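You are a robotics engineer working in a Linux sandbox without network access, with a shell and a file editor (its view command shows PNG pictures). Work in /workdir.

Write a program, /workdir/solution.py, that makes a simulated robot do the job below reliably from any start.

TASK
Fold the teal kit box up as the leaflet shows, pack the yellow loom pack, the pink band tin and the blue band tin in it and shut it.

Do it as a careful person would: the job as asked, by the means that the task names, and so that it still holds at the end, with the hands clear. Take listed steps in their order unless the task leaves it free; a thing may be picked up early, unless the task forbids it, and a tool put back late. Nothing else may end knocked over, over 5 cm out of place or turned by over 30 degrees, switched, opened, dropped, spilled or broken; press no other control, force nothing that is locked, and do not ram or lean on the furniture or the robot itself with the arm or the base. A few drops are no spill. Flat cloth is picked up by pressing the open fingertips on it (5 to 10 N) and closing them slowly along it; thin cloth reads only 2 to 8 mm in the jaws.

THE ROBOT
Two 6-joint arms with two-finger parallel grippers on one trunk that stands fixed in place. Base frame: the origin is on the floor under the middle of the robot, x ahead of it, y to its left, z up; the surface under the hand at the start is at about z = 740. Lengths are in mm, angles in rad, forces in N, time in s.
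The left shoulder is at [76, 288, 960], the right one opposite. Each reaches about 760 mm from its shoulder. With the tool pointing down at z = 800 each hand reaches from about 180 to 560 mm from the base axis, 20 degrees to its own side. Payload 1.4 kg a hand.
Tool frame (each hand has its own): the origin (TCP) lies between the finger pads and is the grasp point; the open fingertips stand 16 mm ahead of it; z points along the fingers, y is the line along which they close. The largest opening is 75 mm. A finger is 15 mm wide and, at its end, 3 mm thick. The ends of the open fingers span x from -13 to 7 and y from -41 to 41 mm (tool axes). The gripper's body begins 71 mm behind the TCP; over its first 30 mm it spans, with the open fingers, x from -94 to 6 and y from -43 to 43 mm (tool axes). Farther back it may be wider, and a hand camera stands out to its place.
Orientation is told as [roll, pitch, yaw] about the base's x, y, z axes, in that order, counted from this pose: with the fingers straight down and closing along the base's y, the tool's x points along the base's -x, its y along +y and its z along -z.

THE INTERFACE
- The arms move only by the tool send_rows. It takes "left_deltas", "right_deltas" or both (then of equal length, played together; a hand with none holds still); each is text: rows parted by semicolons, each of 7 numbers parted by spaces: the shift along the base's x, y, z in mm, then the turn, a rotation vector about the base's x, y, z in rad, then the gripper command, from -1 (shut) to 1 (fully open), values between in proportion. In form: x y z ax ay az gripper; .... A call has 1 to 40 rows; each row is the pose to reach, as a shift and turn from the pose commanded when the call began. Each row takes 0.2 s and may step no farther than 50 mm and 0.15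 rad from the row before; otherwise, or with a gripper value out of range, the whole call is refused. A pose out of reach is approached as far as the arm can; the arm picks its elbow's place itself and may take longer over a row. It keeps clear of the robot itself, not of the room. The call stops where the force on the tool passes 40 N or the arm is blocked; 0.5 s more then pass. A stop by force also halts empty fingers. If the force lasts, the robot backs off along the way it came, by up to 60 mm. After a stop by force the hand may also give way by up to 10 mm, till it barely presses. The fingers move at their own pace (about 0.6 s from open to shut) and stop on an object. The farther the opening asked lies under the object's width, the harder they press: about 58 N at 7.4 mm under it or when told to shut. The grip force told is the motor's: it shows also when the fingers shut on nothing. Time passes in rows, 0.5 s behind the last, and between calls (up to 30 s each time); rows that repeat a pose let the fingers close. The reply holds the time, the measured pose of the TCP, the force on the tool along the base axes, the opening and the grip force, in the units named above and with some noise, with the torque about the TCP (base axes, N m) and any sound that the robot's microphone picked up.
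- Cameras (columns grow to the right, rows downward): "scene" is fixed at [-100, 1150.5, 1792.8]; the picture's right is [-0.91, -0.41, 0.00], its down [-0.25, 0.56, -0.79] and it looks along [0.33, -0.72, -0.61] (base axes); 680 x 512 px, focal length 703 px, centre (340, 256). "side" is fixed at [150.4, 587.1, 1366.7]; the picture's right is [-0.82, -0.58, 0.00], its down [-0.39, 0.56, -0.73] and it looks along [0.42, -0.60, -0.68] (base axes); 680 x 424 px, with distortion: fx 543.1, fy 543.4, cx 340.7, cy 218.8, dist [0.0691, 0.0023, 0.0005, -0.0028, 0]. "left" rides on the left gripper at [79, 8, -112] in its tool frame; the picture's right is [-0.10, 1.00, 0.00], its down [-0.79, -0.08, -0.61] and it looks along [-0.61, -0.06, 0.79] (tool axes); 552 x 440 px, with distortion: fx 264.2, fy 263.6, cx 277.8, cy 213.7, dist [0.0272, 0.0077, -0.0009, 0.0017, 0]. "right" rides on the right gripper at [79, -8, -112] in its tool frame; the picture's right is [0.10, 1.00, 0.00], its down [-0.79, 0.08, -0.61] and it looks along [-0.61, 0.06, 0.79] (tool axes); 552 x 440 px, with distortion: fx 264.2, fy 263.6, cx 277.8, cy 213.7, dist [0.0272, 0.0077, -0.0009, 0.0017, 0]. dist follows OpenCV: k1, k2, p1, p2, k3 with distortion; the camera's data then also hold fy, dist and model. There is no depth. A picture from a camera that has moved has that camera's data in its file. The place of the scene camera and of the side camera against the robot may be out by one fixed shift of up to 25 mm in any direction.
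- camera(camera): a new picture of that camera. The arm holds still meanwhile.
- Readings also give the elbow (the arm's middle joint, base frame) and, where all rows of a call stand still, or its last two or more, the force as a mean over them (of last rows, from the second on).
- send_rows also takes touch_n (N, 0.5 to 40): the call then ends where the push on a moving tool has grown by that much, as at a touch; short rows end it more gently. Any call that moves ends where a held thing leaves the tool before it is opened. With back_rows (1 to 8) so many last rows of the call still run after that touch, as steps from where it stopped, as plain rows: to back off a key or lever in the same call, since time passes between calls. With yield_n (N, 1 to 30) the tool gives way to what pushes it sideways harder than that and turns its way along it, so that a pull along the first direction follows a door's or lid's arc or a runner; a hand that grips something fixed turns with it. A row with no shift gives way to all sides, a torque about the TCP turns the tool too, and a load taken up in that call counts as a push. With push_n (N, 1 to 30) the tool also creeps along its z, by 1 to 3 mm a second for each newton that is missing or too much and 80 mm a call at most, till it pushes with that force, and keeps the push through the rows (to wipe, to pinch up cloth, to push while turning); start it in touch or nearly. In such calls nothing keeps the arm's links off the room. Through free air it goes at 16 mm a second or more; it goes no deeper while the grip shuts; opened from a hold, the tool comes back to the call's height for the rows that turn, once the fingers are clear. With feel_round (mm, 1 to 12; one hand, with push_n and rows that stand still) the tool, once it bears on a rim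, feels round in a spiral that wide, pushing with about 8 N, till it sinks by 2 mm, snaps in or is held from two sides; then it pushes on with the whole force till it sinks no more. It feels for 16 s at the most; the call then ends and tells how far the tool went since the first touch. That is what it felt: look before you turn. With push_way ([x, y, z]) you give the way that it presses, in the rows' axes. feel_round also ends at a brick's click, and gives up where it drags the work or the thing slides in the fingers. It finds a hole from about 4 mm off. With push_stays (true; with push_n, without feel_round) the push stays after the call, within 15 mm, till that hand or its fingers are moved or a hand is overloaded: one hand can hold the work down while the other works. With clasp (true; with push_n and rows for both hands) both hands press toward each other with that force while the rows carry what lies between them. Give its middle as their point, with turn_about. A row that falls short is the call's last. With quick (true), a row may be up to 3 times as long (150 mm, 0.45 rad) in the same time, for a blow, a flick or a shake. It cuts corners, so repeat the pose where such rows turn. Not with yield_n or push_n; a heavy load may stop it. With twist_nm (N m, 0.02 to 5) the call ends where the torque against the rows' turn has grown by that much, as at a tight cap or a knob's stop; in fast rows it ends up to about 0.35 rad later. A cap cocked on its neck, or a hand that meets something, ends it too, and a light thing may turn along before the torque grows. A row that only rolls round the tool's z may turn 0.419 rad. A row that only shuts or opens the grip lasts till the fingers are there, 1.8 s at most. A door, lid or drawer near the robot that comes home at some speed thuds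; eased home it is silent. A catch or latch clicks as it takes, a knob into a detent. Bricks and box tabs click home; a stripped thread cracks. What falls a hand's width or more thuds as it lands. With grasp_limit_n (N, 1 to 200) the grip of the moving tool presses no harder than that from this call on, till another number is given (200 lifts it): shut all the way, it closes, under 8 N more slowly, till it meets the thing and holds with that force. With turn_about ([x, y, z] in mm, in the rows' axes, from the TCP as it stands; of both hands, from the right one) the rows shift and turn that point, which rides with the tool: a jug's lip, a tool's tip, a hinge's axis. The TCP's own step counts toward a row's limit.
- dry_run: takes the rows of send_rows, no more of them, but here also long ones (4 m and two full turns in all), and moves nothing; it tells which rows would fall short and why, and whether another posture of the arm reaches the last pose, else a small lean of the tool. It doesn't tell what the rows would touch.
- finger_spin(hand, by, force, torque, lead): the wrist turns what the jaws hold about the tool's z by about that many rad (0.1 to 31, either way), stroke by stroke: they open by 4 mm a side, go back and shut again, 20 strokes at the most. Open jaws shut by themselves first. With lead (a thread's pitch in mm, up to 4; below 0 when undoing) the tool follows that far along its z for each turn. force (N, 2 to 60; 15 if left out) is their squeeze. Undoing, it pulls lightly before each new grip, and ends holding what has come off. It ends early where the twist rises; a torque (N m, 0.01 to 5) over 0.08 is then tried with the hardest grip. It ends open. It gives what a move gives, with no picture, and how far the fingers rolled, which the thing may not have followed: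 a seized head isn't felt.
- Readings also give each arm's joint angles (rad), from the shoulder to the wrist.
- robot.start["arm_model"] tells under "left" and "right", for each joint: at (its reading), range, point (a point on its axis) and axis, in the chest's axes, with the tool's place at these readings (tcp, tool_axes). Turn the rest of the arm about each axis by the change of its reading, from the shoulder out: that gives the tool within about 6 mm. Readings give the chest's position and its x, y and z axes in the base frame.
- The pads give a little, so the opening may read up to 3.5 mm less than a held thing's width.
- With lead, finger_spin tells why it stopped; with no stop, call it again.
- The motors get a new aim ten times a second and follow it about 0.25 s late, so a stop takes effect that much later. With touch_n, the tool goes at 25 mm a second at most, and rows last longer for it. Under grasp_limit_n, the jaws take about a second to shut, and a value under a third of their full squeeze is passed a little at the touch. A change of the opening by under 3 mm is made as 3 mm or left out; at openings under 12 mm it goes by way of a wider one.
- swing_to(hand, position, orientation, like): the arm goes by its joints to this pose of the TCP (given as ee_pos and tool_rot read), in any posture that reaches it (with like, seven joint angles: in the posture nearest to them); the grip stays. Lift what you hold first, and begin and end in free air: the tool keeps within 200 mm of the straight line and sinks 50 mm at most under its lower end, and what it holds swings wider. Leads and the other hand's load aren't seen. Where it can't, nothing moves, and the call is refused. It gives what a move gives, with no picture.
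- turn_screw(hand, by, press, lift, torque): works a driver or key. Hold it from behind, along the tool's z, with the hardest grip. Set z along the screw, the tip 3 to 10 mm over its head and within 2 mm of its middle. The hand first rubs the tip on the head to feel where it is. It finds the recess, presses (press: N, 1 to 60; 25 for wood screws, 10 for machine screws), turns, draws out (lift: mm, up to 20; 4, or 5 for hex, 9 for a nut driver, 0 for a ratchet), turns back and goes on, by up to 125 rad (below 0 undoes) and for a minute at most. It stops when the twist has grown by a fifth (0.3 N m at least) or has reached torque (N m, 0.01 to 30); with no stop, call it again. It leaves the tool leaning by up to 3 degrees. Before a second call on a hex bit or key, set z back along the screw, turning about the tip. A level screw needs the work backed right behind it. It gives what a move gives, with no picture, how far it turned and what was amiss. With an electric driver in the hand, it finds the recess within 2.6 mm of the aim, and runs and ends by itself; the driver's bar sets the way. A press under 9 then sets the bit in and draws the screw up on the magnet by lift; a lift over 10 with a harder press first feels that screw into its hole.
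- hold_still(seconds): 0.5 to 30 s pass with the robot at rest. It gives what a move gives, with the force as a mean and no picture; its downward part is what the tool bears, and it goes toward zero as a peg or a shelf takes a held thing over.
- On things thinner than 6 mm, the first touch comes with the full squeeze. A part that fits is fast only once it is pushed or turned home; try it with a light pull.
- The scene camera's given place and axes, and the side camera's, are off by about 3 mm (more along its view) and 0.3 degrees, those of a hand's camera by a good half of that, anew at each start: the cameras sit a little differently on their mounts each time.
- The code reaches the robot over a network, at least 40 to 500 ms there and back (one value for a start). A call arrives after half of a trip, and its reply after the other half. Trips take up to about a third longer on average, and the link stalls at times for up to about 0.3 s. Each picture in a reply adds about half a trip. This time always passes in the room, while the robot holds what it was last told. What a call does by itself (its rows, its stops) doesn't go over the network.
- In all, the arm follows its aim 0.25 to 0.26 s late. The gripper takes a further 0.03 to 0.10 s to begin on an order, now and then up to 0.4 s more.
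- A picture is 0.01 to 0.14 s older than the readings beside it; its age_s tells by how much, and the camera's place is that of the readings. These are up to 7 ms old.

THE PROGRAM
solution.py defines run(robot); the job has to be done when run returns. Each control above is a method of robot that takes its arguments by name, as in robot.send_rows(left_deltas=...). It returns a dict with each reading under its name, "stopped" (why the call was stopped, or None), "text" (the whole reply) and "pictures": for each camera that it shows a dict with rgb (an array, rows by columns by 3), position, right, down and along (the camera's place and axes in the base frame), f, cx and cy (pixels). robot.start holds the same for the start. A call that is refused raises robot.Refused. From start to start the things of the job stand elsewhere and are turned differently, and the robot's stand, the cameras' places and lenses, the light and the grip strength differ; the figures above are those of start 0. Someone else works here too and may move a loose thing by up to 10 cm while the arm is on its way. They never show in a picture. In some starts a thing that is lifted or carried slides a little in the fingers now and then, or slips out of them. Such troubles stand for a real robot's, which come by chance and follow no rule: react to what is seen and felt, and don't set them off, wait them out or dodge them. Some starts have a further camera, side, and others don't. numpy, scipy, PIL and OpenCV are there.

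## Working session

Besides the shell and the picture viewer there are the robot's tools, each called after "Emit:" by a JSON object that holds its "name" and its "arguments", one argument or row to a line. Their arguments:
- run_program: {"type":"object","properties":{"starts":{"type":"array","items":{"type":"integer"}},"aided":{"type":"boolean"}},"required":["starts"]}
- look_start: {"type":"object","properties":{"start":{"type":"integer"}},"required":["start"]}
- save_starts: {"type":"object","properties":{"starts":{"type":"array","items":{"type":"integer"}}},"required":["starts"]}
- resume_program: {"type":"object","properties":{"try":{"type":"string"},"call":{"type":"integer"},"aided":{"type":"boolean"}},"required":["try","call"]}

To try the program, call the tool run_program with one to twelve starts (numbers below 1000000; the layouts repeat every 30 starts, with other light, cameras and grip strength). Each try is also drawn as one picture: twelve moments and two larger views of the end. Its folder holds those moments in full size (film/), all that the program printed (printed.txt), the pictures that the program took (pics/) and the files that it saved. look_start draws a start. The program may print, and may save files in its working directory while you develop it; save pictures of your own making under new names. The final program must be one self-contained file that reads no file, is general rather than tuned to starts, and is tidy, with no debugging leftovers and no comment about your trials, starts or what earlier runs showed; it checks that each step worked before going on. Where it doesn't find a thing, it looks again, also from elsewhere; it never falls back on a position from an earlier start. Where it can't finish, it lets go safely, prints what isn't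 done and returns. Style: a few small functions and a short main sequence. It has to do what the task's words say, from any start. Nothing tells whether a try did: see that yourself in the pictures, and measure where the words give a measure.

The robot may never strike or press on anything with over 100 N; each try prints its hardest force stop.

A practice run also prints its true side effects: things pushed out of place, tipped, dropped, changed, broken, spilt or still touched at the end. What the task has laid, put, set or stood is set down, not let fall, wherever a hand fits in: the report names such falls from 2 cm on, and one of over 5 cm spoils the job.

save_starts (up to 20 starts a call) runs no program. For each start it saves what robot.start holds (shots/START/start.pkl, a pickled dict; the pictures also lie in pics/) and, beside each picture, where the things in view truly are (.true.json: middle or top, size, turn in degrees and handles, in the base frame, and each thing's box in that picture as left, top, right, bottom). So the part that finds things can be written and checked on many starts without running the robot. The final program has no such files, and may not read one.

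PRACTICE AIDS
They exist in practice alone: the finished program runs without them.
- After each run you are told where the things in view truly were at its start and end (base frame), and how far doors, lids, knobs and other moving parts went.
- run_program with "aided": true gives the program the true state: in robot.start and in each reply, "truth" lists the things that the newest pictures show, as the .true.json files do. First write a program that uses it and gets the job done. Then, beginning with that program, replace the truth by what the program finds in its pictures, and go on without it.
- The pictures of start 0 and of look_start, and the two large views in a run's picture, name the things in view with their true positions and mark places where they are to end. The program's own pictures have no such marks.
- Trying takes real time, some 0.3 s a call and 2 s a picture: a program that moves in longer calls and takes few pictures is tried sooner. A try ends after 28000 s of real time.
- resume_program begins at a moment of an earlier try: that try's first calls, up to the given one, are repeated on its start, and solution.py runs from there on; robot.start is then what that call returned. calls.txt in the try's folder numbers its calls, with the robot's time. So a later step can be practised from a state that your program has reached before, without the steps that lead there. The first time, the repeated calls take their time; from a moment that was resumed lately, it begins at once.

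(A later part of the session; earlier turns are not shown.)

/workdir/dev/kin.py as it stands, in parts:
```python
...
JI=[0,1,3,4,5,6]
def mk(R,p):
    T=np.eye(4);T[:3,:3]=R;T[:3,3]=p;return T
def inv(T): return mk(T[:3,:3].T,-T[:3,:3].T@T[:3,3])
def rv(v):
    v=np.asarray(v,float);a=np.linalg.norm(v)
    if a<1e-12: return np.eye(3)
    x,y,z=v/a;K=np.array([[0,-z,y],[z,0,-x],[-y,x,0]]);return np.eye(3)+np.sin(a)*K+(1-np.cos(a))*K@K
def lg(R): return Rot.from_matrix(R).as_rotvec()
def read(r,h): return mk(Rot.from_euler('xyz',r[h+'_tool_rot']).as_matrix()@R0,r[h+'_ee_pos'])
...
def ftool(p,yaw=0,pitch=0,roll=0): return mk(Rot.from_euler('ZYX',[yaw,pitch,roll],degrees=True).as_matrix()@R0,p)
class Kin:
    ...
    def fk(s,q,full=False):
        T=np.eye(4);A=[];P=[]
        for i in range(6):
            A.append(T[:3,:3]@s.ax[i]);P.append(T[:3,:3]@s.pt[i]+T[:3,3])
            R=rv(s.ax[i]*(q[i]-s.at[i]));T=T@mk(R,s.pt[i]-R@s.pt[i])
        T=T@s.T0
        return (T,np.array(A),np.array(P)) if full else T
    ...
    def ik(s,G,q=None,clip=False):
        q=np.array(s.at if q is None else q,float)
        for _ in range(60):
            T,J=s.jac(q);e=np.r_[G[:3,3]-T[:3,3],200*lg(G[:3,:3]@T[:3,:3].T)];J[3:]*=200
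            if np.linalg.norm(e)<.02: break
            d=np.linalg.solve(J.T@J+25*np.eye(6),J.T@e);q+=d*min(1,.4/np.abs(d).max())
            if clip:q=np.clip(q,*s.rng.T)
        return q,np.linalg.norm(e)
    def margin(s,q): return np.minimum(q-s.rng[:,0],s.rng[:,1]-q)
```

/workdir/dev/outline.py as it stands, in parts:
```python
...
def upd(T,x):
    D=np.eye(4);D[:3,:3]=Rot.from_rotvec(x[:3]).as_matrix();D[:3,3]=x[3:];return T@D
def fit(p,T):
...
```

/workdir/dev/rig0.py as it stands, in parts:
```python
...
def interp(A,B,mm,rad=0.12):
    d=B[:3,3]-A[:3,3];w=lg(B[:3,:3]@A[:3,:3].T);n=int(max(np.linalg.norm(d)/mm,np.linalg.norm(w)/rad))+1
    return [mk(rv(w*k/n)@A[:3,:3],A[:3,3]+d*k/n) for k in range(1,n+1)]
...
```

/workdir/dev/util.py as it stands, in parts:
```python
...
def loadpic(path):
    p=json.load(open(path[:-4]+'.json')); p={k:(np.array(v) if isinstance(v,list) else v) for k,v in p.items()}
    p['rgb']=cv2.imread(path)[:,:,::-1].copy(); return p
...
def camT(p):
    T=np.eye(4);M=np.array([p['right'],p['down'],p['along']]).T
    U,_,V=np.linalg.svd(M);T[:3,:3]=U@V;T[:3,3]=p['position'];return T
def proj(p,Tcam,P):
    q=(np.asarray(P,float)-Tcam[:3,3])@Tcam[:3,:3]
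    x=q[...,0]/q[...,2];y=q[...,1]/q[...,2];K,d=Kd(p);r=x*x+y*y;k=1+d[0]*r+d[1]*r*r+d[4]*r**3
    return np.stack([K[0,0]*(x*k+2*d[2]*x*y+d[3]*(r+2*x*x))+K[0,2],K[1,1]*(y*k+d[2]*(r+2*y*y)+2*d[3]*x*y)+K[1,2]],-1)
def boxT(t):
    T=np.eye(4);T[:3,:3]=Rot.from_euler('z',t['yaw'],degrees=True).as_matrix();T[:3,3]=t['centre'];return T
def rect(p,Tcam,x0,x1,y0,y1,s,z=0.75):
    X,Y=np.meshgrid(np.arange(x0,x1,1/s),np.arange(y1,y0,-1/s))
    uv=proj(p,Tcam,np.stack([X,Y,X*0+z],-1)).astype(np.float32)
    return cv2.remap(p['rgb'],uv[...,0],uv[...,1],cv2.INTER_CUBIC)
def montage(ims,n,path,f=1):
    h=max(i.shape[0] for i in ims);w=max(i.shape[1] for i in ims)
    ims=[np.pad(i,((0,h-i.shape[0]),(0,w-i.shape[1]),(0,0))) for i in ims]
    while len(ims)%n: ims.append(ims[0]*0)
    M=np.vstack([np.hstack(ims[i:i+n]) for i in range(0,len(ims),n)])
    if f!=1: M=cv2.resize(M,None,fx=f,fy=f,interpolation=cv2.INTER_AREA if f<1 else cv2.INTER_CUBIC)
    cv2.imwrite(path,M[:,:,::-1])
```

View /workdir/pics/a.png

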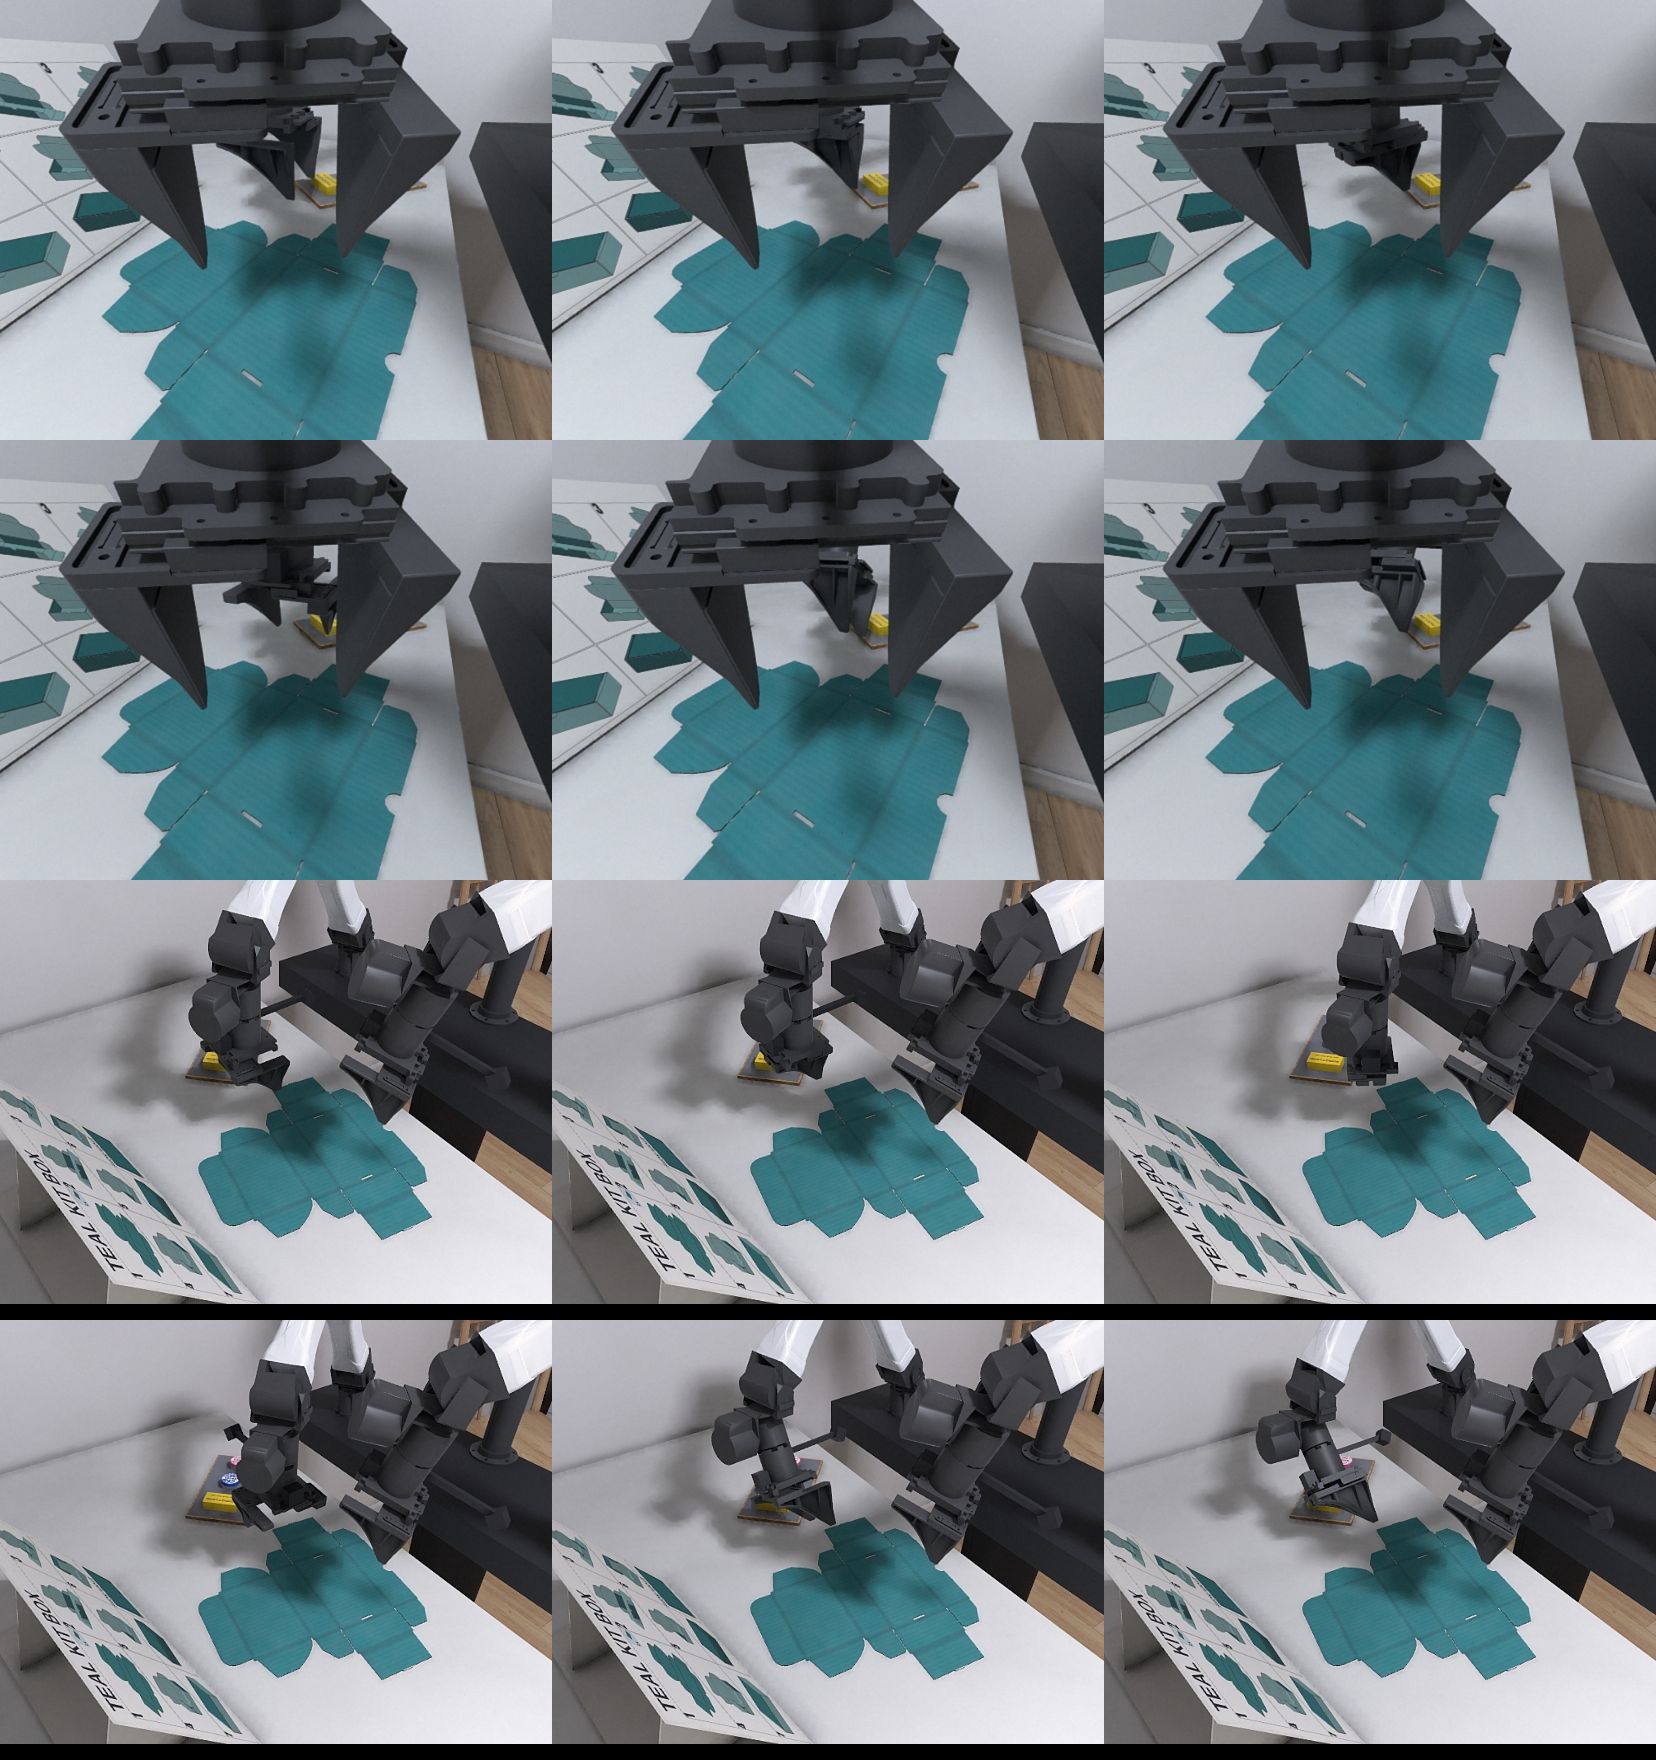

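```bash
cd /workdir; cat > dev/cal.py <<'EOF'
import sys;sys.path.insert(0,'/workdir/dev')
from outline import *
from kin import *
D,b,am=pickle.load(open(sys.argv[1],'rb'));B=boxT(b)
np.set_printoptions(precision=1,suppress=True,linewidth=200)
out=[]
for d in D:
    p=d['pic'];T0=inv(B)@camT(p);best=None
    for dx in ([0,0,0],[.05,0,0],[-.05,0,0],[0,.05,0],[0,-.05,0]):
        T,n,e=fit(p,upd(T0,np.r_[dx,0,0,0]))
        if T is not None and(best is None or n>best[1]): best=T,n,e
    if best is None: print('none');continue
    T,n,e=best
    Tt=B@T@inv(camT(p))@d['T'];d['true']=Tt;d['n']=n
    K=Kin(am[d['h']]);qt,_=K.ik(Tt,d['q']);qr,_=K.ik(d['T'],d['q'])
    print(d['h'],n,round(e,2),'q',np.degrees(d['q']).round(),'dp',Tt[:3,3]-d['T'][:3,3],'dq',np.degrees(qt-qr),'cmd-q',np.degrees(d['qcmd']-qr), 'fkerr',np.linalg.norm(K.fk(d['q'])[:3,3]-d['T'][:3,3]).round(1))
    out.append({k:v for k,v in d.items() if k!='pic'})
pickle.dump((out,b,am),open('/workdir/dev/cal_fit.pkl','wb'))
EOF
python3 dev/cal.py runs/004_start29/cal.pkl
python3 -c "
import sys;sys.path.insert(0,'dev')
from util import *
fs=sorted(glob.glob('runs/004_start29/pics/*_left.png'))[-6:]
montage([loadpic(f)['rgb'][::-1,::-1][100:220,205:345] for f in fs],3,'pics/a.png',4)
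"
```

```text
left 174 0.46 q [39. 54. 54. 76. 92. 49.] dp [ 1.4  4.4 -0.7] dq [-0.5 -1.1  2.1 -1.4 -0.  -0.4] cmd-q [-0.1  0.9 -1.4  0.4  0.2 -0.1] fkerr 0.3
left 134 0.08 q [34. 37. 88. 50. 71. 52.] dp [ 1.   4.9 -0.8] dq [-0.5 -0.4  0.8 -0.2  0.3 -0.2] cmd-q [-0.2 -0.4 -0.  -0.  -0.3  0.1] fkerr 0.3
left 188 0.43 q [ 53.  64.  45.  82. 120. 102.] dp [ 4.   3.7 -3. ] dq [-0.5  0.   0.8 -0.7  0.6  0.8] cmd-q [ 0.  -0.1  0.5 -0.2  0.3  0. ] fkerr 0.3
left 172 0.15 q [ 36.  25. 112.  26.  92.  -4.] dp [-1.5  0.2  1.1] dq [ 0.4 -0.4  0.4 -0.   0.9  0.8] cmd-q [-0.1 -0.  -0.3  0.2 -0.5 -0.2] fkerr 0.4
left 193 0.51 q [ 45.  19. 122.  12.  88. -16.] dp [-0.   0.6  0.6] dq [ 0.4  0.1 -0.4  0.6  1.4  0.8] cmd-q [ 0.1 -0.6  0.5 -0.6 -0.4 -0.3] fkerr 0.9
left 139 0.02 q [ 48.  19. 122.  11.  83. -23.] dp [ 1.   6.4 -0.5] dq [-0.7 -0.8  1.4 -0.8  0.1 -0.2] cmd-q [ 0.  -0.5  0.1 -0.  -0.5 -0.5] fkerr 0.4
left 167 0.45 q [ 44.  20. 115.  16.  82.  -1.] dp [ 0.6  1.5 -0.6] dq [ 0.  -0.1  0.2 -0.1  0.7  0.1] cmd-q [-0.4  0.4 -0.2  0.2 -0.4 -0.3] fkerr 0.7
left 229 0.46 q [ 55.  21. 104.  48. 111.  68.] dp [ 1.2  2.7 -0.2] dq [-0.1 -0.2  0.4 -0.1  0.7  0.4] cmd-q [0.1 0.1 0.  0.1 0.1 0.2] fkerr 0.4
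left 155 0.5 q [35. 66. 40. 74. 75. -5.] dp [ 1.8  1.7 -3.4] dq [-0.2 -0.1  0.9 -1.   0.2 -0.1] cmd-q [ 0.1 -0.1  0.8 -0.2 -0.2 -0.2] fkerr 0.5
left 199 0.43 q [ 59.  37.  94.  57. 125.  85.] dp [ 2.3  2.4 -1.6] dq [-0.2  0.   0.6 -0.5  0.7  0.8] cmd-q [0.2 0.4 0.1 0.  0.2 0.1] fkerr 0.6
left 170 0.44 q [ 23.  30. 102.  42.  75.  77.] dp [0.7 0.6 0.2] dq [ 0.3 -0.  -0.4  0.6  1.1  0.8] cmd-q [-0.4  0.4 -0.1 -0.3 -0.2 -0.4] fkerr 0.3
left 154 0.01 q [ 39.  21. 113.  32.  75. -64.] dp [-0.1  4.6 -1.1] dq [-0.5 -0.7  1.3 -1.1  0.2  0.4] cmd-q [-0.1 -0.1 -0.2 -0.  -0.3 -0.6] fkerr 0.4
left 191 0.48 q [ 37.  23. 106.  34.  78. -41.] dp [-0.4 -1.2  0.3] dq [ 0.5  0.2 -0.4  0.3  0.8  0.7] cmd-q [-0.3  0.3 -0.5  0.5  0.2 -0.2] fkerr 0.3
left 158 0.26 q [ 31.  17. 111.  36.  92.  98.] dp [1.  1.1 0.3] dq [ 0.2  0.3 -0.7  1.   0.9  0.8] cmd-q [ 0.2 -0.4  0.3 -0.1  0.3  0.3] fkerr 0.3
left 137 0.05 q [ 40.  23. 109.  47.  97. 107.] dp [1.4 2.6 0.7] dq [-0.2 -0.1 -0.1  0.4  0.5  0.4] cmd-q [-0.2 -0.1  0.3  0.   0.4  0.1] fkerr 0.5
left 210 0.49 q [ 56.  46.  79.  64. 115. 109.] dp [ 1.7  4.4 -1.6] dq [-0.3 -0.8  1.8 -1.4  0.6  0.3] cmd-q [-0.2  0.3 -0.6  0.5  0.4 -0.3] fkerr 0.5
left 118 0.17 q [ 40.  41.  88.  52. 115. 104.] dp [-0.2  0.4 -0.4] dq [ 0.3  0.2 -0.2  0.4  0.7  0.9] cmd-q [ 0.3 -0.4  0.  -0.  -0.1 -0.1] fkerr 0.0
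left 199 0.45 q [ 42.  27.  99.  49.  91. -31.] dp [ 1.5 -0.4  0.9] dq [ 0.1  0.5 -1.   0.7  0.7  0.7] cmd-q [ 0.1 -0.2 -0.2  0.2 -0.1 -0.4] fkerr 0.3
left 149 0.42 q [ 44.  53.  63.  68. 100.  52.] dp [ 2.3  3.3 -1.7] dq [-0.3 -0.6  1.4 -1.2  0.6  0.3] cmd-q [ 0.2 -0.1  0.3  0.2  0.3  0.4] fkerr 0.3
left 129 0.02 q [ 40.  52.  63.  63.  75. -58.] dp [ 0.3  2.1 -1.8] dq [-0.1 -0.4  1.2 -0.9  0.3  0.3] cmd-q [-0.2  0.3  0.1  0.1 -0.5 -0.5] fkerr 0.5
left 193 0.02 q [ 26.  18. 115.  33.  62. -72.] dp [-0.1  2.6  0.1] dq [-0.3 -0.3  0.4 -0.1  0.2  0.1] cmd-q [-0.1 -0.4  0.2 -0.1 -0.5 -0.2] fkerr 0.5
left 185 0.43 q [39. 26. 97. 41. 93. -0.] dp [ 2.   3.  -1.3] dq [-0.5 -0.2  0.7 -0.8 -0.  -0.3] cmd-q [ 0.1  0.5 -0.6  0.6  0.4 -0.2] fkerr 0.3
right 116 0.04 q [ 58.  46.  79.  49.  98. -40.] dp [ 5.4 -8.1  0.2] dq [-0.7  0.1  0.1  0.6  1.4  0.1] cmd-q [ 0.2  0.5 -0.2  0.2  0.2 -0.2] fkerr 0.7
right 162 0.47 q [ 44.  48.  65.  76. 102. 110.] dp [ 7.2 -4.5 -1.6] dq [-0.4  1.5 -2.3  1.6  1.8  0.5] cmd-q [-0.2 -0.4 -0.3  0.3 -0.1  0.1] fkerr 0.9
right 147 0.04 q [ 46.  26. 109.  21.  73. -31.] dp [ 1.9 -7.2 -2.6] dq [-0.3  0.1  0.   0.9  1.5  0.2] cmd-q [-0.2 -0.4  0.2  0.2 -0.  -0.3] fkerr 0.6
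right 194 0.4 q [ 59.  31.  92.  48. 118.  46.] dp [ 7.1 -3.5 -0.3] dq [-0.4  1.3 -1.6  1.4  1.8  0.5] cmd-q [-0.   0.6 -0.5  0.4  0.3  0.1] fkerr 0.4
right 214 0.04 q [ 38.   6. 126.  30.  77. -60.] dp [ 2.9 -3.3 -0.3] dq [ 0.1  1.2 -1.6  1.7  1.7  0.5] cmd-q [-0.2  0.1 -0.5  0.6 -0.  -0.3] fkerr 0.2
right 149 0.45 q [43. 58. 49. 77. 98.  6.] dp [ 7.1 -0.4 -0.7] dq [-0.1  3.8 -6.8  4.   1.5  0.3] cmd-q [-0.1  0.4  0.1  0.1  0.1  0.1] fkerr 0.3
right 193 0.03 q [ 50.  50.  59.  71. 101. -56.] dp [ 4.8 -3.4 -0.7] dq [-0.3  1.9 -2.8  2.1  1.5  0.4] cmd-q [ 0.2 -0.8  0.7 -0.6  0.  -0.1] fkerr 0.9
right 193 0.07 q [ 65.  31. 103.  23. 116.  35.] dp [ 7.5 -5.  -1.9] dq [-0.5  1.  -1.   1.   1.7 -0. ] cmd-q [ 0.2 -0.5  0.2 -0.4  0.   0.1] fkerr 0.2
right 172 0.48 q [50. 64. 41. 76. 96. 50.] dp [ 6.2 -5.  -1.4] dq [-0.4  1.1 -1.7  1.2  1.6 -0.1] cmd-q [-0.2  0.3 -0.   0.4 -0.3  0.1] fkerr 0.7
right 97 0.05 q [ 57.  48.  74.  58.  98. -32.] dp [ 4.9 -6.8 -0.4] dq [-0.4  0.3  0.   0.4  1.7  0.4] cmd-q [ 0.2 -0.3 -0.2 -0.   0.1 -0.3] fkerr 0.4
right 169 0.47 q [ 53.  38.  91.  49.  99. -27.] dp [ 4.4 -1.8  0.5] dq [ 0.   1.5 -2.2  2.   1.8  0.4] cmd-q [-0.2 -0.6  0.  -0.   0.   0.1] fkerr 0.5
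right 170 0.5 q [ 41.  34.  92.  47. 102.  92.] dp [ 5.8 -3.4 -1.8] dq [-0.1  1.7 -2.6  2.4  1.9  0.8] cmd-q [-0.1 -0.3 -0.1 -0.1  0.3  0.3] fkerr 0.7
right 166 0.47 q [ 48.  35.  92.  51. 106. 100.] dp [ 7.8 -6.8 -0.4] dq [-0.7  0.9 -1.4  1.4  1.7  0.2] cmd-q [ 0.1  0.8 -0.8  0.8  0.5  0.4] fkerr 0.5
right 192 0.49 q [ 58.  19. 124.  11. 114.  58.] dp [ 7.3 -4.7 -0.5] dq [-0.6  0.9 -1.4  1.7  1.7  0.2] cmd-q [ 0.1 -0.4 -0.   0.1  0.1 -0.2] fkerr 0.4
right 217 0.41 q [50. 51. 54. 80. 98. 42.] dp [ 6.7 -4.1 -1.1] dq [-0.4  1.  -1.6  1.   1.6  0.1] cmd-q [-0.3  0.7 -0.9  0.7 -0.6 -0.2] fkerr 0.5
right 172 0.49 q [ 39.  42.  82.  52.  81. 108.] dp [ 5.1 -6.9 -3.9] dq [-0.6  1.1 -1.6  1.9  1.5 -0. ] cmd-q [-0.1 -0.6  0.5 -0.5  0.   0.4] fkerr 0.6
right 133 0.05 q [ 37.  50.  66.  52.  71. -12.] dp [ 3.8 -6.2 -2.7] dq [-0.4  1.  -1.5  1.6  1.6  0.4] cmd-q [ 0.3  0.   0.6 -0.3 -0.  -0.1] fkerr 0.6
right 153 0.14 q [ 59.  51.  54.  72. 100.   2.] dp [ 5.5 -6.5 -0.8] dq [-0.5 -0.2  0.8 -0.2  1.5 -0.3] cmd-q [ 0.1  0.9 -1.2  0.6  0.3  0.2] fkerr 0.4
right 164 0.48 q [44. 41. 80. 45. 86. 53.] dp [ 5.4 -5.9 -3.2] dq [-0.5  1.  -1.4  1.5  1.4 -0.2] cmd-q [-0.3 -0.5  0.5 -0.8 -0.4  0. ] fkerr 0.2
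right 151 0.02 q [ 56.  27. 115.  20. 123.  32.] dp [ 6.2 -4.9 -0.2] dq [-0.5  0.6 -0.4 -0.   1.7 -0.3] cmd-q [ 0.1 -0.7  0.4 -0.3  0.3 -0.3] fkerr 0.4
right 159 0.03 q [ 28.  42.  80.  65.  57. -85.] dp [ 1.9 -1.7 -1.9] dq [ 0.3  1.2 -1.9  1.4  1.6  1. ] cmd-q [-0.2  0.8 -0.7  0.3 -0.3 -0.1] fkerr 0.7
right 171 0.48 q [40. 42. 81. 56. 92. 96.] dp [ 7.5 -7.  -2.3] dq [-0.7  1.4 -2.2  2.   1.5  0.3] cmd-q [ 0.1  0.6 -0.8  0.8  0.3  0.2] fkerr 0.4
```

View /workdir/pics/a.png

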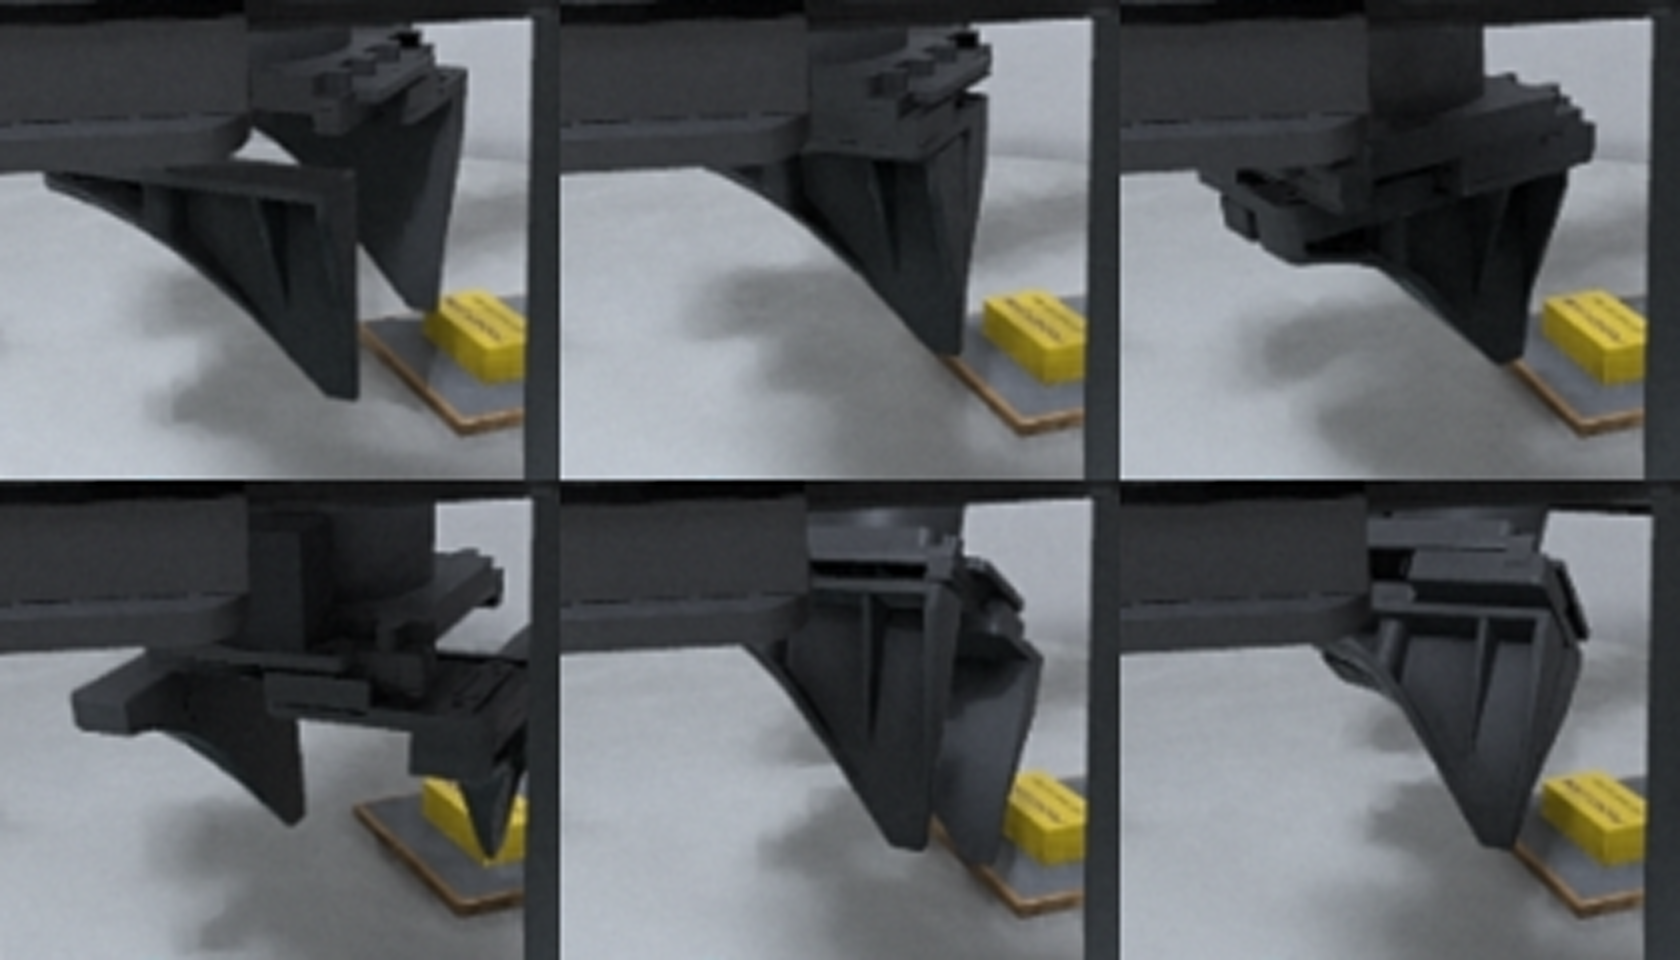

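```bash
cd /workdir; cat > dev/flat.py <<'EOF'
import numpy as np,cv2
from scipy.ndimage import map_coordinates
from scipy.optimize import least_squares
from kin import *
from util import proj,camT
HALF=[(0,-90),(7.5,-93),(10.5,-100.5),(83,-100.5),(83,-99),(104,-98),(129,-84),(129,-56),(129,-52),(135.7,-52),(135.7,-48.5),(189,-45.3),(189,45.3),(135.7,48.5),(135.7,52),(129,52),(129,56),(129,84),(104,98.5),(83,99.5),(77,102.5),(86,105),(96,112),(107,126),(117.5,146),(117.5,181),(77,195),(77,201),(71.5,201),(71.5,226),(66,239),(52,245),(0,245)]
import os
if os.path.exists('/workdir/dev/half.npy'): HALF=[tuple(v) for v in np.load('/workdir/dev/half.npy')]
def samples(half=None,step=3):
    half=HALF if half is None else half
    P=[];N=[];I=[]
    for i,(a,b) in enumerate(zip(np.array(half[:-1]),np.array(half[1:]))):
        L=np.linalg.norm(b-a)
        if L<15: continue
        t=(b-a)/L
        for s in np.arange(3,L-2,step):
            for m in(1,-1): P.append([*((a+t*s)*[m,1]),0]);N.append([t[1]*m,-t[0],0]);I.append((i,s/L))
    return np.array(P),np.array(N),np.array(I)
def teal(rgb):
    f=rgb.astype(np.float32)+6;gb=(f[...,1]+f[...,2])/2
    return (gb-f[...,0])/(gb+f[...,0])
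def upd(T,x): return T@mk(rv(x[:3]),x[3:6])
def find(p,te,red,T,P,N,rng):
    P=P.copy();P[:,2]=-.75*np.sign(((T[:3,3]-P)*N).sum(1))
    a=proj(p,T,P);n=proj(p,T,P+N)-a;tt=proj(p,T,P+np.cross(N,[0,0,1]))-a
    n2=np.stack([tt[:,1],-tt[:,0]],1);n2/=np.linalg.norm(n2,axis=1)[:,None];n=n2*np.sign((n2*n).sum(1))[:,None]
    s=np.arange(-rng-3,rng+3.1,0.5);q=a[:,None]+s[None,:,None]*n[:,None]
    v=map_coordinates(te,[q[...,1],q[...,0]],order=1,cval=np.nan);r=map_coordinates(red,[q[...,1],q[...,0]],order=1,cval=np.nan)
    sc=np.nan_to_num((v[:,:-12]-v[:,12:]>0.15)*(r[:,12:]>r[:,:-12]*1.6+10)*(r[:,7:-5]-r[:,5:-7]))
    k=sc.argmax(1);ok=(sc.max(1)>8)&(((P-T[:3,3])@T[:3,2])>20)
    w=np.take_along_axis(r,k[:,None]+np.arange(13),1);lo=w[:,:2].mean(1);hi=w[:,-2:].mean(1)
    fr=np.clip((w-lo[:,None])/(hi-lo+1e-6)[:,None],0,1)
    off=s[k]+(6.25-.5*fr.sum(1));ok&=np.isfinite(off)
    return P,a+np.nan_to_num(off)[:,None]*n,n,ok
def fit(p,T,half=None,rngs=(16,10,6,3,2,2),full=False):
    P0,N,I=samples(half);te=cv2.GaussianBlur(teal(p['rgb']),(0,0),0.8);red=p['rgb'][...,0].astype(np.float32)
    for rng in rngs:
        P,tgt,n,ok=find(p,te,red,T,P0,N,rng)
        if ok.sum()<40: return None,0,0
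        x=least_squares(lambda x:((proj(p,upd(T,x),P[ok])-tgt[ok])*n[ok]).sum(1),np.zeros(6),loss='cauchy',f_scale=max(rng/5,.4),x_scale=[.003]*3+[1]*3)
        T=upd(T,x.x)
    if full: return T,(P[ok],tgt[ok],n[ok],N[ok],I[ok]),np.median(np.abs(x.fun))
    return T,(np.abs(x.fun)<1).sum(),np.median(np.abs(x.fun))
def fit_multi(p,T0,**k):
    best=(None,0,0)
    for dx in ([0,0,0],[.05,0,0],[-.05,0,0],[0,.05,0],[0,-.05,0]):
        r=fit(p,upd(T0,np.r_[dx,0,0,0]),**k)
        if r[1]>best[1]: best=r
    return best
EOF
cat > dev/refine.py <<'EOF'
import sys;sys.path.insert(0,'/workdir/dev')
from util import *
import flat
from flat import *
np.set_printoptions(precision=2,suppress=True,linewidth=200)
D,b,am=pickle.load(open('/workdir/runs/004_start29/cal.pkl','rb'));B=boxT(b)
V=[]
for d in D:
    T,n,e=fit_multi(d['pic'],inv(B)@camT(d['pic']))
    if n>120: V.append([d['pic'],T])
half=np.array(HALF)
for it in range(4):
    acc=0;W=0;rows=[];es=[]
    for v in V:
        v[1],(P,tgt,n,N,I),e=fit(v[0],v[1],half,(3,2),True);es.append(e)
        a=proj(v[0],v[1],P);k=((proj(v[0],v[1],P+N*.1)-a)*n).sum(1)*10;r=((tgt-a)*n).sum(1)
        rows.append(np.c_[I,k,r,N[:,:2]*np.c_[np.sign(P[:,0]),P[:,0]*0+1]])
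        im=rect(v[0],v[1],-210,210,-120,260,4,0.75).astype(float);ok=cv2.erode(((im[...,1]>im[...,0]+25))*1.0,np.ones((9,9)))
        g=im[...,1]/(cv2.blur(im[...,1]*ok,(61,61))/(cv2.blur(ok,(61,61))+1e-6)+1e-6)
        acc=acc+g*ok;W=W+ok
    A=acc/(W+1e-6);R=np.vstack(rows);R=R[np.abs(R[:,3])<1.5]
    M=np.zeros((len(R),len(half)*2+1));i=R[:,0].astype(int)
    for j in(0,1): M[np.arange(len(R)),2*i+j]+=(1-R[:,1])*R[:,2]*R[:,4+j];M[np.arange(len(R)),2*i+2+j]+=R[:,1]*R[:,2]*R[:,4+j]
    M[:,-1]=1
    x=np.linalg.solve(M.T@M+np.eye(M.shape[1])*2,M.T@R[:,3]);half=half+x[:-1].reshape(-1,2);half[[0,-1],0]=0
    def cy(y):
        j=int((260-y)*4);w=np.clip(.985-A[j-16:j+17,640:1040].mean(1),0,1);return 260-(j+(w*np.arange(-16,17)).sum()/w.sum())/4
    def cx(x,y0,y1):
        o=[]
        for m in(1,-1):
            j=int((210+x*m)*4);w=np.clip(.985-A[int((260-y1)*4):int((260-y0)*4),j-20:j+21].mean(0),0,1);o.append(m*((j+(w*np.arange(-20,21)).sum()/w.sum())/4-210))
        return np.mean(o)
    ys=np.array([cy(y) for y in(-51,51,101,200.6)]);xs=np.array([cx(85.7,18,45),cx(138,-40,40),cx(83.3,60,90),cx(77.2,120,180)])
    print('med',np.median(es),'bias',x[-1],ys,xs)
    py=np.polyfit(ys,[-51,51,101.1,200.6],2);half[:,1]=np.polyval(py,half[:,1])
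    sx=np.polyfit([30,0,75,150],np.array([85.7,138,83.3,77.2])/xs,1);half[:,0]*=np.polyval(sx,half[:,1])
print(half.round(1).tolist());np.save('/workdir/dev/half.npy',half)
EOF
python3 dev/refine.py
```

```text
med 0.20538514032847466 bias 0.18346339111641904 [-50.4   51.14 100.52 199.48] [ 85.82 137.28  82.66  77.07]
med 0.17304345284149916 bias 0.22965572339052703 [-51.    51.   100.64 200.25] [ 86.12 137.63  82.99  77.43]
med 0.16048125633170543 bias 0.21924998890611394 [-50.99  50.97 100.61 200.18] [ 86.11 137.57  82.96  77.37]
med 0.15281987264397023 bias 0.20870580966916602 [-50.99  51.01 100.65 200.2 ] [ 86.09 137.57  82.95  77.36]
[[0.0, -91.3], [7.6, -94.4], [10.6, -101.4], [84.0, -101.2], [83.9, -99.7], [105.5, -98.3], [130.4, -83.7], [130.4, -56.8], [130.2, -52.8], [136.9, -52.8], [136.9, -48.9], [189.0, -45.9], [188.8, 45.5], [136.2, 48.8], [136.2, 52.6], [129.5, 52.6], [129.4, 56.7], [129.3, 83.8], [104.6, 98.2], [83.1, 99.5], [77.1, 103.8], [86.1, 106.3], [96.4, 113.1], [107.3, 126.8], [118.3, 146.0], [118.1, 182.0], [76.5, 196.6], [76.7, 203.5], [71.8, 203.5], [72.0, 228.8], [65.6, 241.9], [52.3, 245.8], [0.0, 245.9]]/workdir/dev/util.py:24: RuntimeWarning: overflow encountered in cast
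  uv=proj(p,Tcam,np.stack([X,Y,X*0+z],-1)).astype(np.float32)
```

```bash
cd /workdir; python3 - <<'EOF'
import numpy as np
HALF=[(0,-91),(7.5,-94),(10.5,-101.2),(83.5,-101.2),(83.5,-99.6),(105,-98.3),(129.8,-83.8),(129.8,-56.7),(129.8,-52.6),(136.5,-52.6),(136.5,-48.8),(189,-45.7),(189,45.7),(136.5,48.8),(136.5,52.6),(129.8,52.6),(129.8,56.7),(129.8,83.8),(105,98.3),(83.5,99.6),(77,103.5),(86,106),(96.4,113),(107.5,127),(118.5,146),(118.5,182),(77,196.5),(77,201),(72,201),(72,228),(65.6,241.5),(52,245.8),(0,245.8)]
np.save('dev/half.npy',np.array(HALF))
EOF
sed -i 's/return P,a+np.nan_to_num(off)\[:,None\]\*n/return P,a+(np.nan_to_num(off)-.2)[:,None]*n/' dev/flat.py
cat > dev/cal.py <<'EOF'
import sys;sys.path.insert(0,'/workdir/dev')
from util import *
from flat import *
D,b,am=pickle.load(open(sys.argv[1],'rb'));B=boxT(b)
np.set_printoptions(precision=2,suppress=True,linewidth=200)
out=[]
for d in D:
    p=d['pic'];T,n,e=fit_multi(p,inv(B)@camT(p))
    if n<100: continue
    d['C']=T;d['M']=inv(d['T'])@camT(p);d['n']=n
    K=Kin(am[d['h']]);d['qr'],_=K.ik(d['T'],d['q']);d['K']=K
    out.append(d)
def model(x,d,mode):
    o=3+12*(d['h']=='right');K=d['K'];q=d['qr']+x[o:o+6]
    if mode>0:
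        T,A,P=K.fk(d['qr'],True);c=(T@[-44,0,-130,1])[:3]
        for i in range(1,5): q[i]+=x[27+i-1]*np.cross(c-P[i],[0,0,-1])@A[i]/300
    if mode>1: q=q+x[31:37]*np.tanh((d['qcmd']-d['qr'])/.004)
    return inv(B@mk(rv([0,0,x[0]]),[x[1],x[2],0]))@K.fk(q)@d['M']@mk(rv(x[o+6:o+9]),x[o+9:o+12])
def res(x,mode):
    r=[]
    for d in out:
        A=model(x,d,mode)@inv(d['M']);Bt=d['C']@inv(d['M']);r.append(np.r_[A[:3,3]-Bt[:3,3],np.degrees(lg(A[:3,:3]@Bt[:3,:3].T))*3])
    return np.array(r)
sg=np.r_[.01,1,1,np.tile(np.r_[[.05]*6,[.003]*3,[1.5]*3],2),[.03]*4,[.01]*6]
for mode in(0,1,2):
    x=least_squares(lambda x:np.r_[res(x*sg,mode).ravel(),x],np.zeros(37),loss='soft_l1').x*sg
    r=res(x,mode);print(mode,'rms',r.std(0)/[1,1,1,3,3,3],'\n',np.degrees(x[0]),x[1:3],np.degrees(x[3:12]),x[12:15],'\n',np.degrees(x[15:24]),x[24:27],np.degrees(x[27:]))
EOF
python3 dev/cal.py runs/004_start29/cal.pkl
```

```text
0 rms [1.63 0.85 1.11 0.14 0.16 0.22] 
 -0.563849236166327 [ 2.98 -1.21] [ 0.48 -0.14  0.47 -0.54  0.72  0.37 -0.18  0.04  0.02] [ 0.11  0.27 -1.91] 
 [-0.34  0.02  0.5   0.41  1.95  0.84 -0.1   0.01 -0.01] [ 0.48  1.31 -1.38] [0. 0. 0. 0. 0. 0. 0. 0. 0. 0.]
1 rms [1.58 0.81 0.92 0.15 0.15 0.22] 
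 -0.5482833780941391 [ 2.86 -1.07] [ 0.45 -0.99  0.96 -0.41  0.68  0.32 -0.21  0.08  0.05] [ 0.17 -0.56 -1.18] 
 [-0.32 -0.82  0.9   0.58  1.94  0.85 -0.13  0.01 -0.01] [ 0.43  0.62 -0.69] [ 0.58 -0.77  2.64 -0.56  0.    0.    0.    0.    0.    0.  ]
2 rms [1.52 0.68 0.93 0.14 0.15 0.2 ] 
 -0.5328640224992514 [ 2.41 -1.03] [ 0.38 -0.85  0.92 -0.53  0.67  0.31 -0.24  0.06  0.04] [ 0.17 -0.05 -1.67] 
 [-0.31 -0.61  0.69  0.56  1.94  0.86 -0.13  0.01 -0.01] [ 0.48  1.21 -0.88] [ 0.51 -0.6   2.33 -0.31 -0.15 -0.01  0.01  0.01 -0.03  0.05]
```

```bash
cd /workdir; cat > dev/rig1.py <<'EOF'
import numpy as np,pickle,os
from kin import *
from rig0 import interp,H
from util import camT,boxT
import flat
from scipy.optimize import least_squares
np.set_printoptions(precision=1,suppress=True,linewidth=200)
TIP=mk(np.eye(3),[0,0,16])
class Rig:
    """poses are fingertip poses in the box frame s.B"""
    def __init__(s,robot,state=None):
        s.robot=robot;s.r=robot.start
        if state:
            s.__dict__.update(pickle.load(open(state,'rb')));return
        s.K={h:Kin(s.r['arm_model'][h]) for h in H};s.dq={h:np.zeros(6) for h in H}
        s.cmd={h:read(s.r,h) for h in H};s.g={h:1. for h in H};s.n=0;s.A={};s.off={h:np.zeros(3) for h in H};s.note(s.r['truth'])
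        s.aim={h:s.now(h) for h in H}
    def save(s,name):
        pickle.dump({k:v for k,v in s.__dict__.items() if k not in('robot','r')},open(f'{name}.pkl','wb'));print('SAVED',name,'call',s.n,os.getcwd())
    def note(s,tr):
        for t in tr:
            if 'now' in t: s.A[t['name'][13:]]=t['now']
            if t['name']=='teal kit box': s.tb=t
        if not hasattr(s,'B'): s.B=boxT(s.tb);s.B[2,3]=740
    def rebase(s):
        B=boxT(s.tb);B[2,3]=740
        for h in H: s.aim[h]=inv(B)@s.B@s.aim[h]
        s.B=B
    def q(s,h): return s.K[h].ik(read(s.r,h),np.array(s.r[h+'_joint angles'])[JI])[0]
    def now(s,h): return inv(s.B)@s.K[h].fk(s.q(h)+s.dq[h])@TIP
    def force(s,h): return s.B[:3,:3].T@np.array(s.r.get(h+'_mean force',s.r[h+'_wrist_force']))
    def play(s,paths,grips=None,**o):
        n=max(len(p) for p in paths.values());P={};G={}
        for h,p in paths.items():
            q=s.q(h)+s.dq[h];P[h]=[]
            for T in (p+[p[-1]]*n)[:n]:
                q,e=s.K[h].ik(s.B@T@inv(TIP),q);m=s.K[h].margin(q-s.dq[h])
                if e>1 or m.min()<.01: raise RuntimeError(f'{h} unreachable {T[:3,3]} {np.degrees(q)} {e}')
                W=s.K[h].fk(q-s.dq[h]);W[:3,3]+=s.off[h];P[h].append(W)
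            G[h]=(grips or {}).get(h,[s.g[h]]);G[h]=(list(G[h])+[G[h][-1]]*n)[:n];s.g[h]=G[h][-1];s.aim[h]=p[-1]
        for i in range(0,n,40):
            kw={}
            for h,p in P.items():
                p=p[i:i+40];C=s.cmd[h]
                kw[h+'_deltas']=';'.join(' '.join('%.4f'%v for v in[*(T[:3,3]-C[:3,3]),*lg(T[:3,:3]@C[:3,:3].T),g]) for T,g in zip(p,G[h][i:]))
                s.cmd[h]=p[-1]
            s.r=s.robot.send_rows(**kw,**o);s.n+=1
            odd=[l for l in s.r['text'].split('\n') if not l.startswith(('left_','right_','chest','clock','left joints','right joints'))]
            if odd: print('   !',odd,s.r['stopped'])
            if s.r['stopped'] or any('out of reach' in l for l in odd):
                for h in paths: s.cmd[h]=read(s.r,h);s.aim[h]=s.now(h);s.off[h]=np.zeros(3)
                break
        return s.r
    def path(s,h,Ts,mm=25):
        out=[];A=s.aim[h]
        for T in Ts: out+=interp(A,T,mm,.1);A=T
        return out
    def go(s,h,*Ts,mm=25,hold=2,g=None,**o):
        if g is not None: s.g[h]=g
        p=s.path(h,Ts,mm);return s.play({h:p+[p[-1]]*hold},**o)
    def settle(s,h,n=2,mask=(1,1,1)):
        for _ in range(n):
            e=(s.aim[h][:3,3]-s.now(h)[:3,3])*mask
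            if np.linalg.norm(e)<.7: break
            s.off[h]=s.off[h]+s.B[:3,:3]@e*.8;s.play({h:[s.aim[h]]*3})
    def say(s,h,msg=''):
        N=s.now(h);print(f'[{s.n}]',msg,h,'aim',s.aim[h][:3,3],'at',N[:3,3],'rot',np.degrees(lg(N[:3,:3]@s.aim[h][:3,:3].T)),'F',s.force(h),'w',s.r[h+'_grip_width'])
    def snap(s,c):
        r=s.robot.camera(camera=c);s.n+=1;s.note(r['truth']);return r['pictures'][c]
    def see(s,*cs):
        s.A={}
        for c in cs or('side',): s.snap(c)
        T=inv(s.B)@boxT(s.tb)
        print(f'[{s.n}] box',T[:3,3],np.degrees(lg(T[:3,:3])),'tilt',s.tb['tilt'],{''.join(w[0] for w in k.split()):v for k,v in s.A.items() if abs(v)>.5},'flat:',[''.join(w[0] for w in k.split()) for k,v in s.A.items() if abs(v)<=.5])
    def calibrate(s,h,poses):
        obs=[];Bz=s.B@mk(np.eye(3),[0,0,.8])
        for T in poses:
            s.go(h,T,mm=35);p=s.snap(h);M=inv(read(s.r,h))@camT(p)
            C,n,e=flat.fit_multi(p,inv(Bz)@s.K[h].fk(s.q(h)+s.dq[h])@M)
            if n>80: obs.append((s.q(h),Bz@C@inv(M)))
            def res(x): return np.r_[np.concatenate([np.r_[(A:=s.K[h].fk(q+x))[:3,3]-G[:3,3],200*lg(A[:3,:3]@G[:3,:3].T)] for q,G in obs]),x*20]
            x=least_squares(res,s.dq[h]);s.dq[h]=x.x;print(h,n,np.degrees(x.x),np.abs(x.fun).max().round(1));s.aim[h]=s.now(h)
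def P(x,y,z,yaw=0,pitch=0,roll=0):
    """yaw 0: camera toward the front wall; pitch>0: fingers point away from the camera side; roll>0: fingers point to the tool's left"""
    return ftool([x,y,z],yaw+90,-pitch,roll)
EOF
cat > solution.py <<'EOF'
import sys;sys.path.insert(0,'/workdir/dev')
from rig1 import *
def run(robot):
    g=Rig(robot)
    g.go('left',P(-250,0,180))
    g.calibrate('right',[P(60,0,130,20),P(20,20,110,50),P(40,-20,110,-10,10)])
    g.go('right',P(220,-40,150,30))
    g.calibrate('left',[P(-60,0,130,-20),P(-20,20,110,-50),P(-40,-20,110,10,10)])
    g.save('cal')
    g.go('left',P(-55,0,20,-60,10),g=-1);g.settle('left');g.say('left')
    for z in(6,3,1,-1,-3,-6,-9):
        g.go('left',P(-55,0,z,-60,10),mm=5,hold=3);g.say('left')
    g.go('right',P(60,-112,60,0,0),P(60,-112,15,0,0),g=-1);g.settle('right');g.say('right')
    for z in(4,1,-1,-3):
        g.go('right',P(60,-112,z),mm=5,hold=3);g.say('right')
    g.see('right','side');g.save('a')
    for y in(-106,-102,-99,-96,-93):
        g.go('right',P(60,y,-3),mm=3,hold=3);g.say('right')
    g.see('right','side')
    for z in(0,3,6,10,15):
        g.go('right',P(60,-93+max(z,0)*.2,z),mm=3,hold=3);g.say('right');g.see('right')
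EOF
```

```text
(no output)
```

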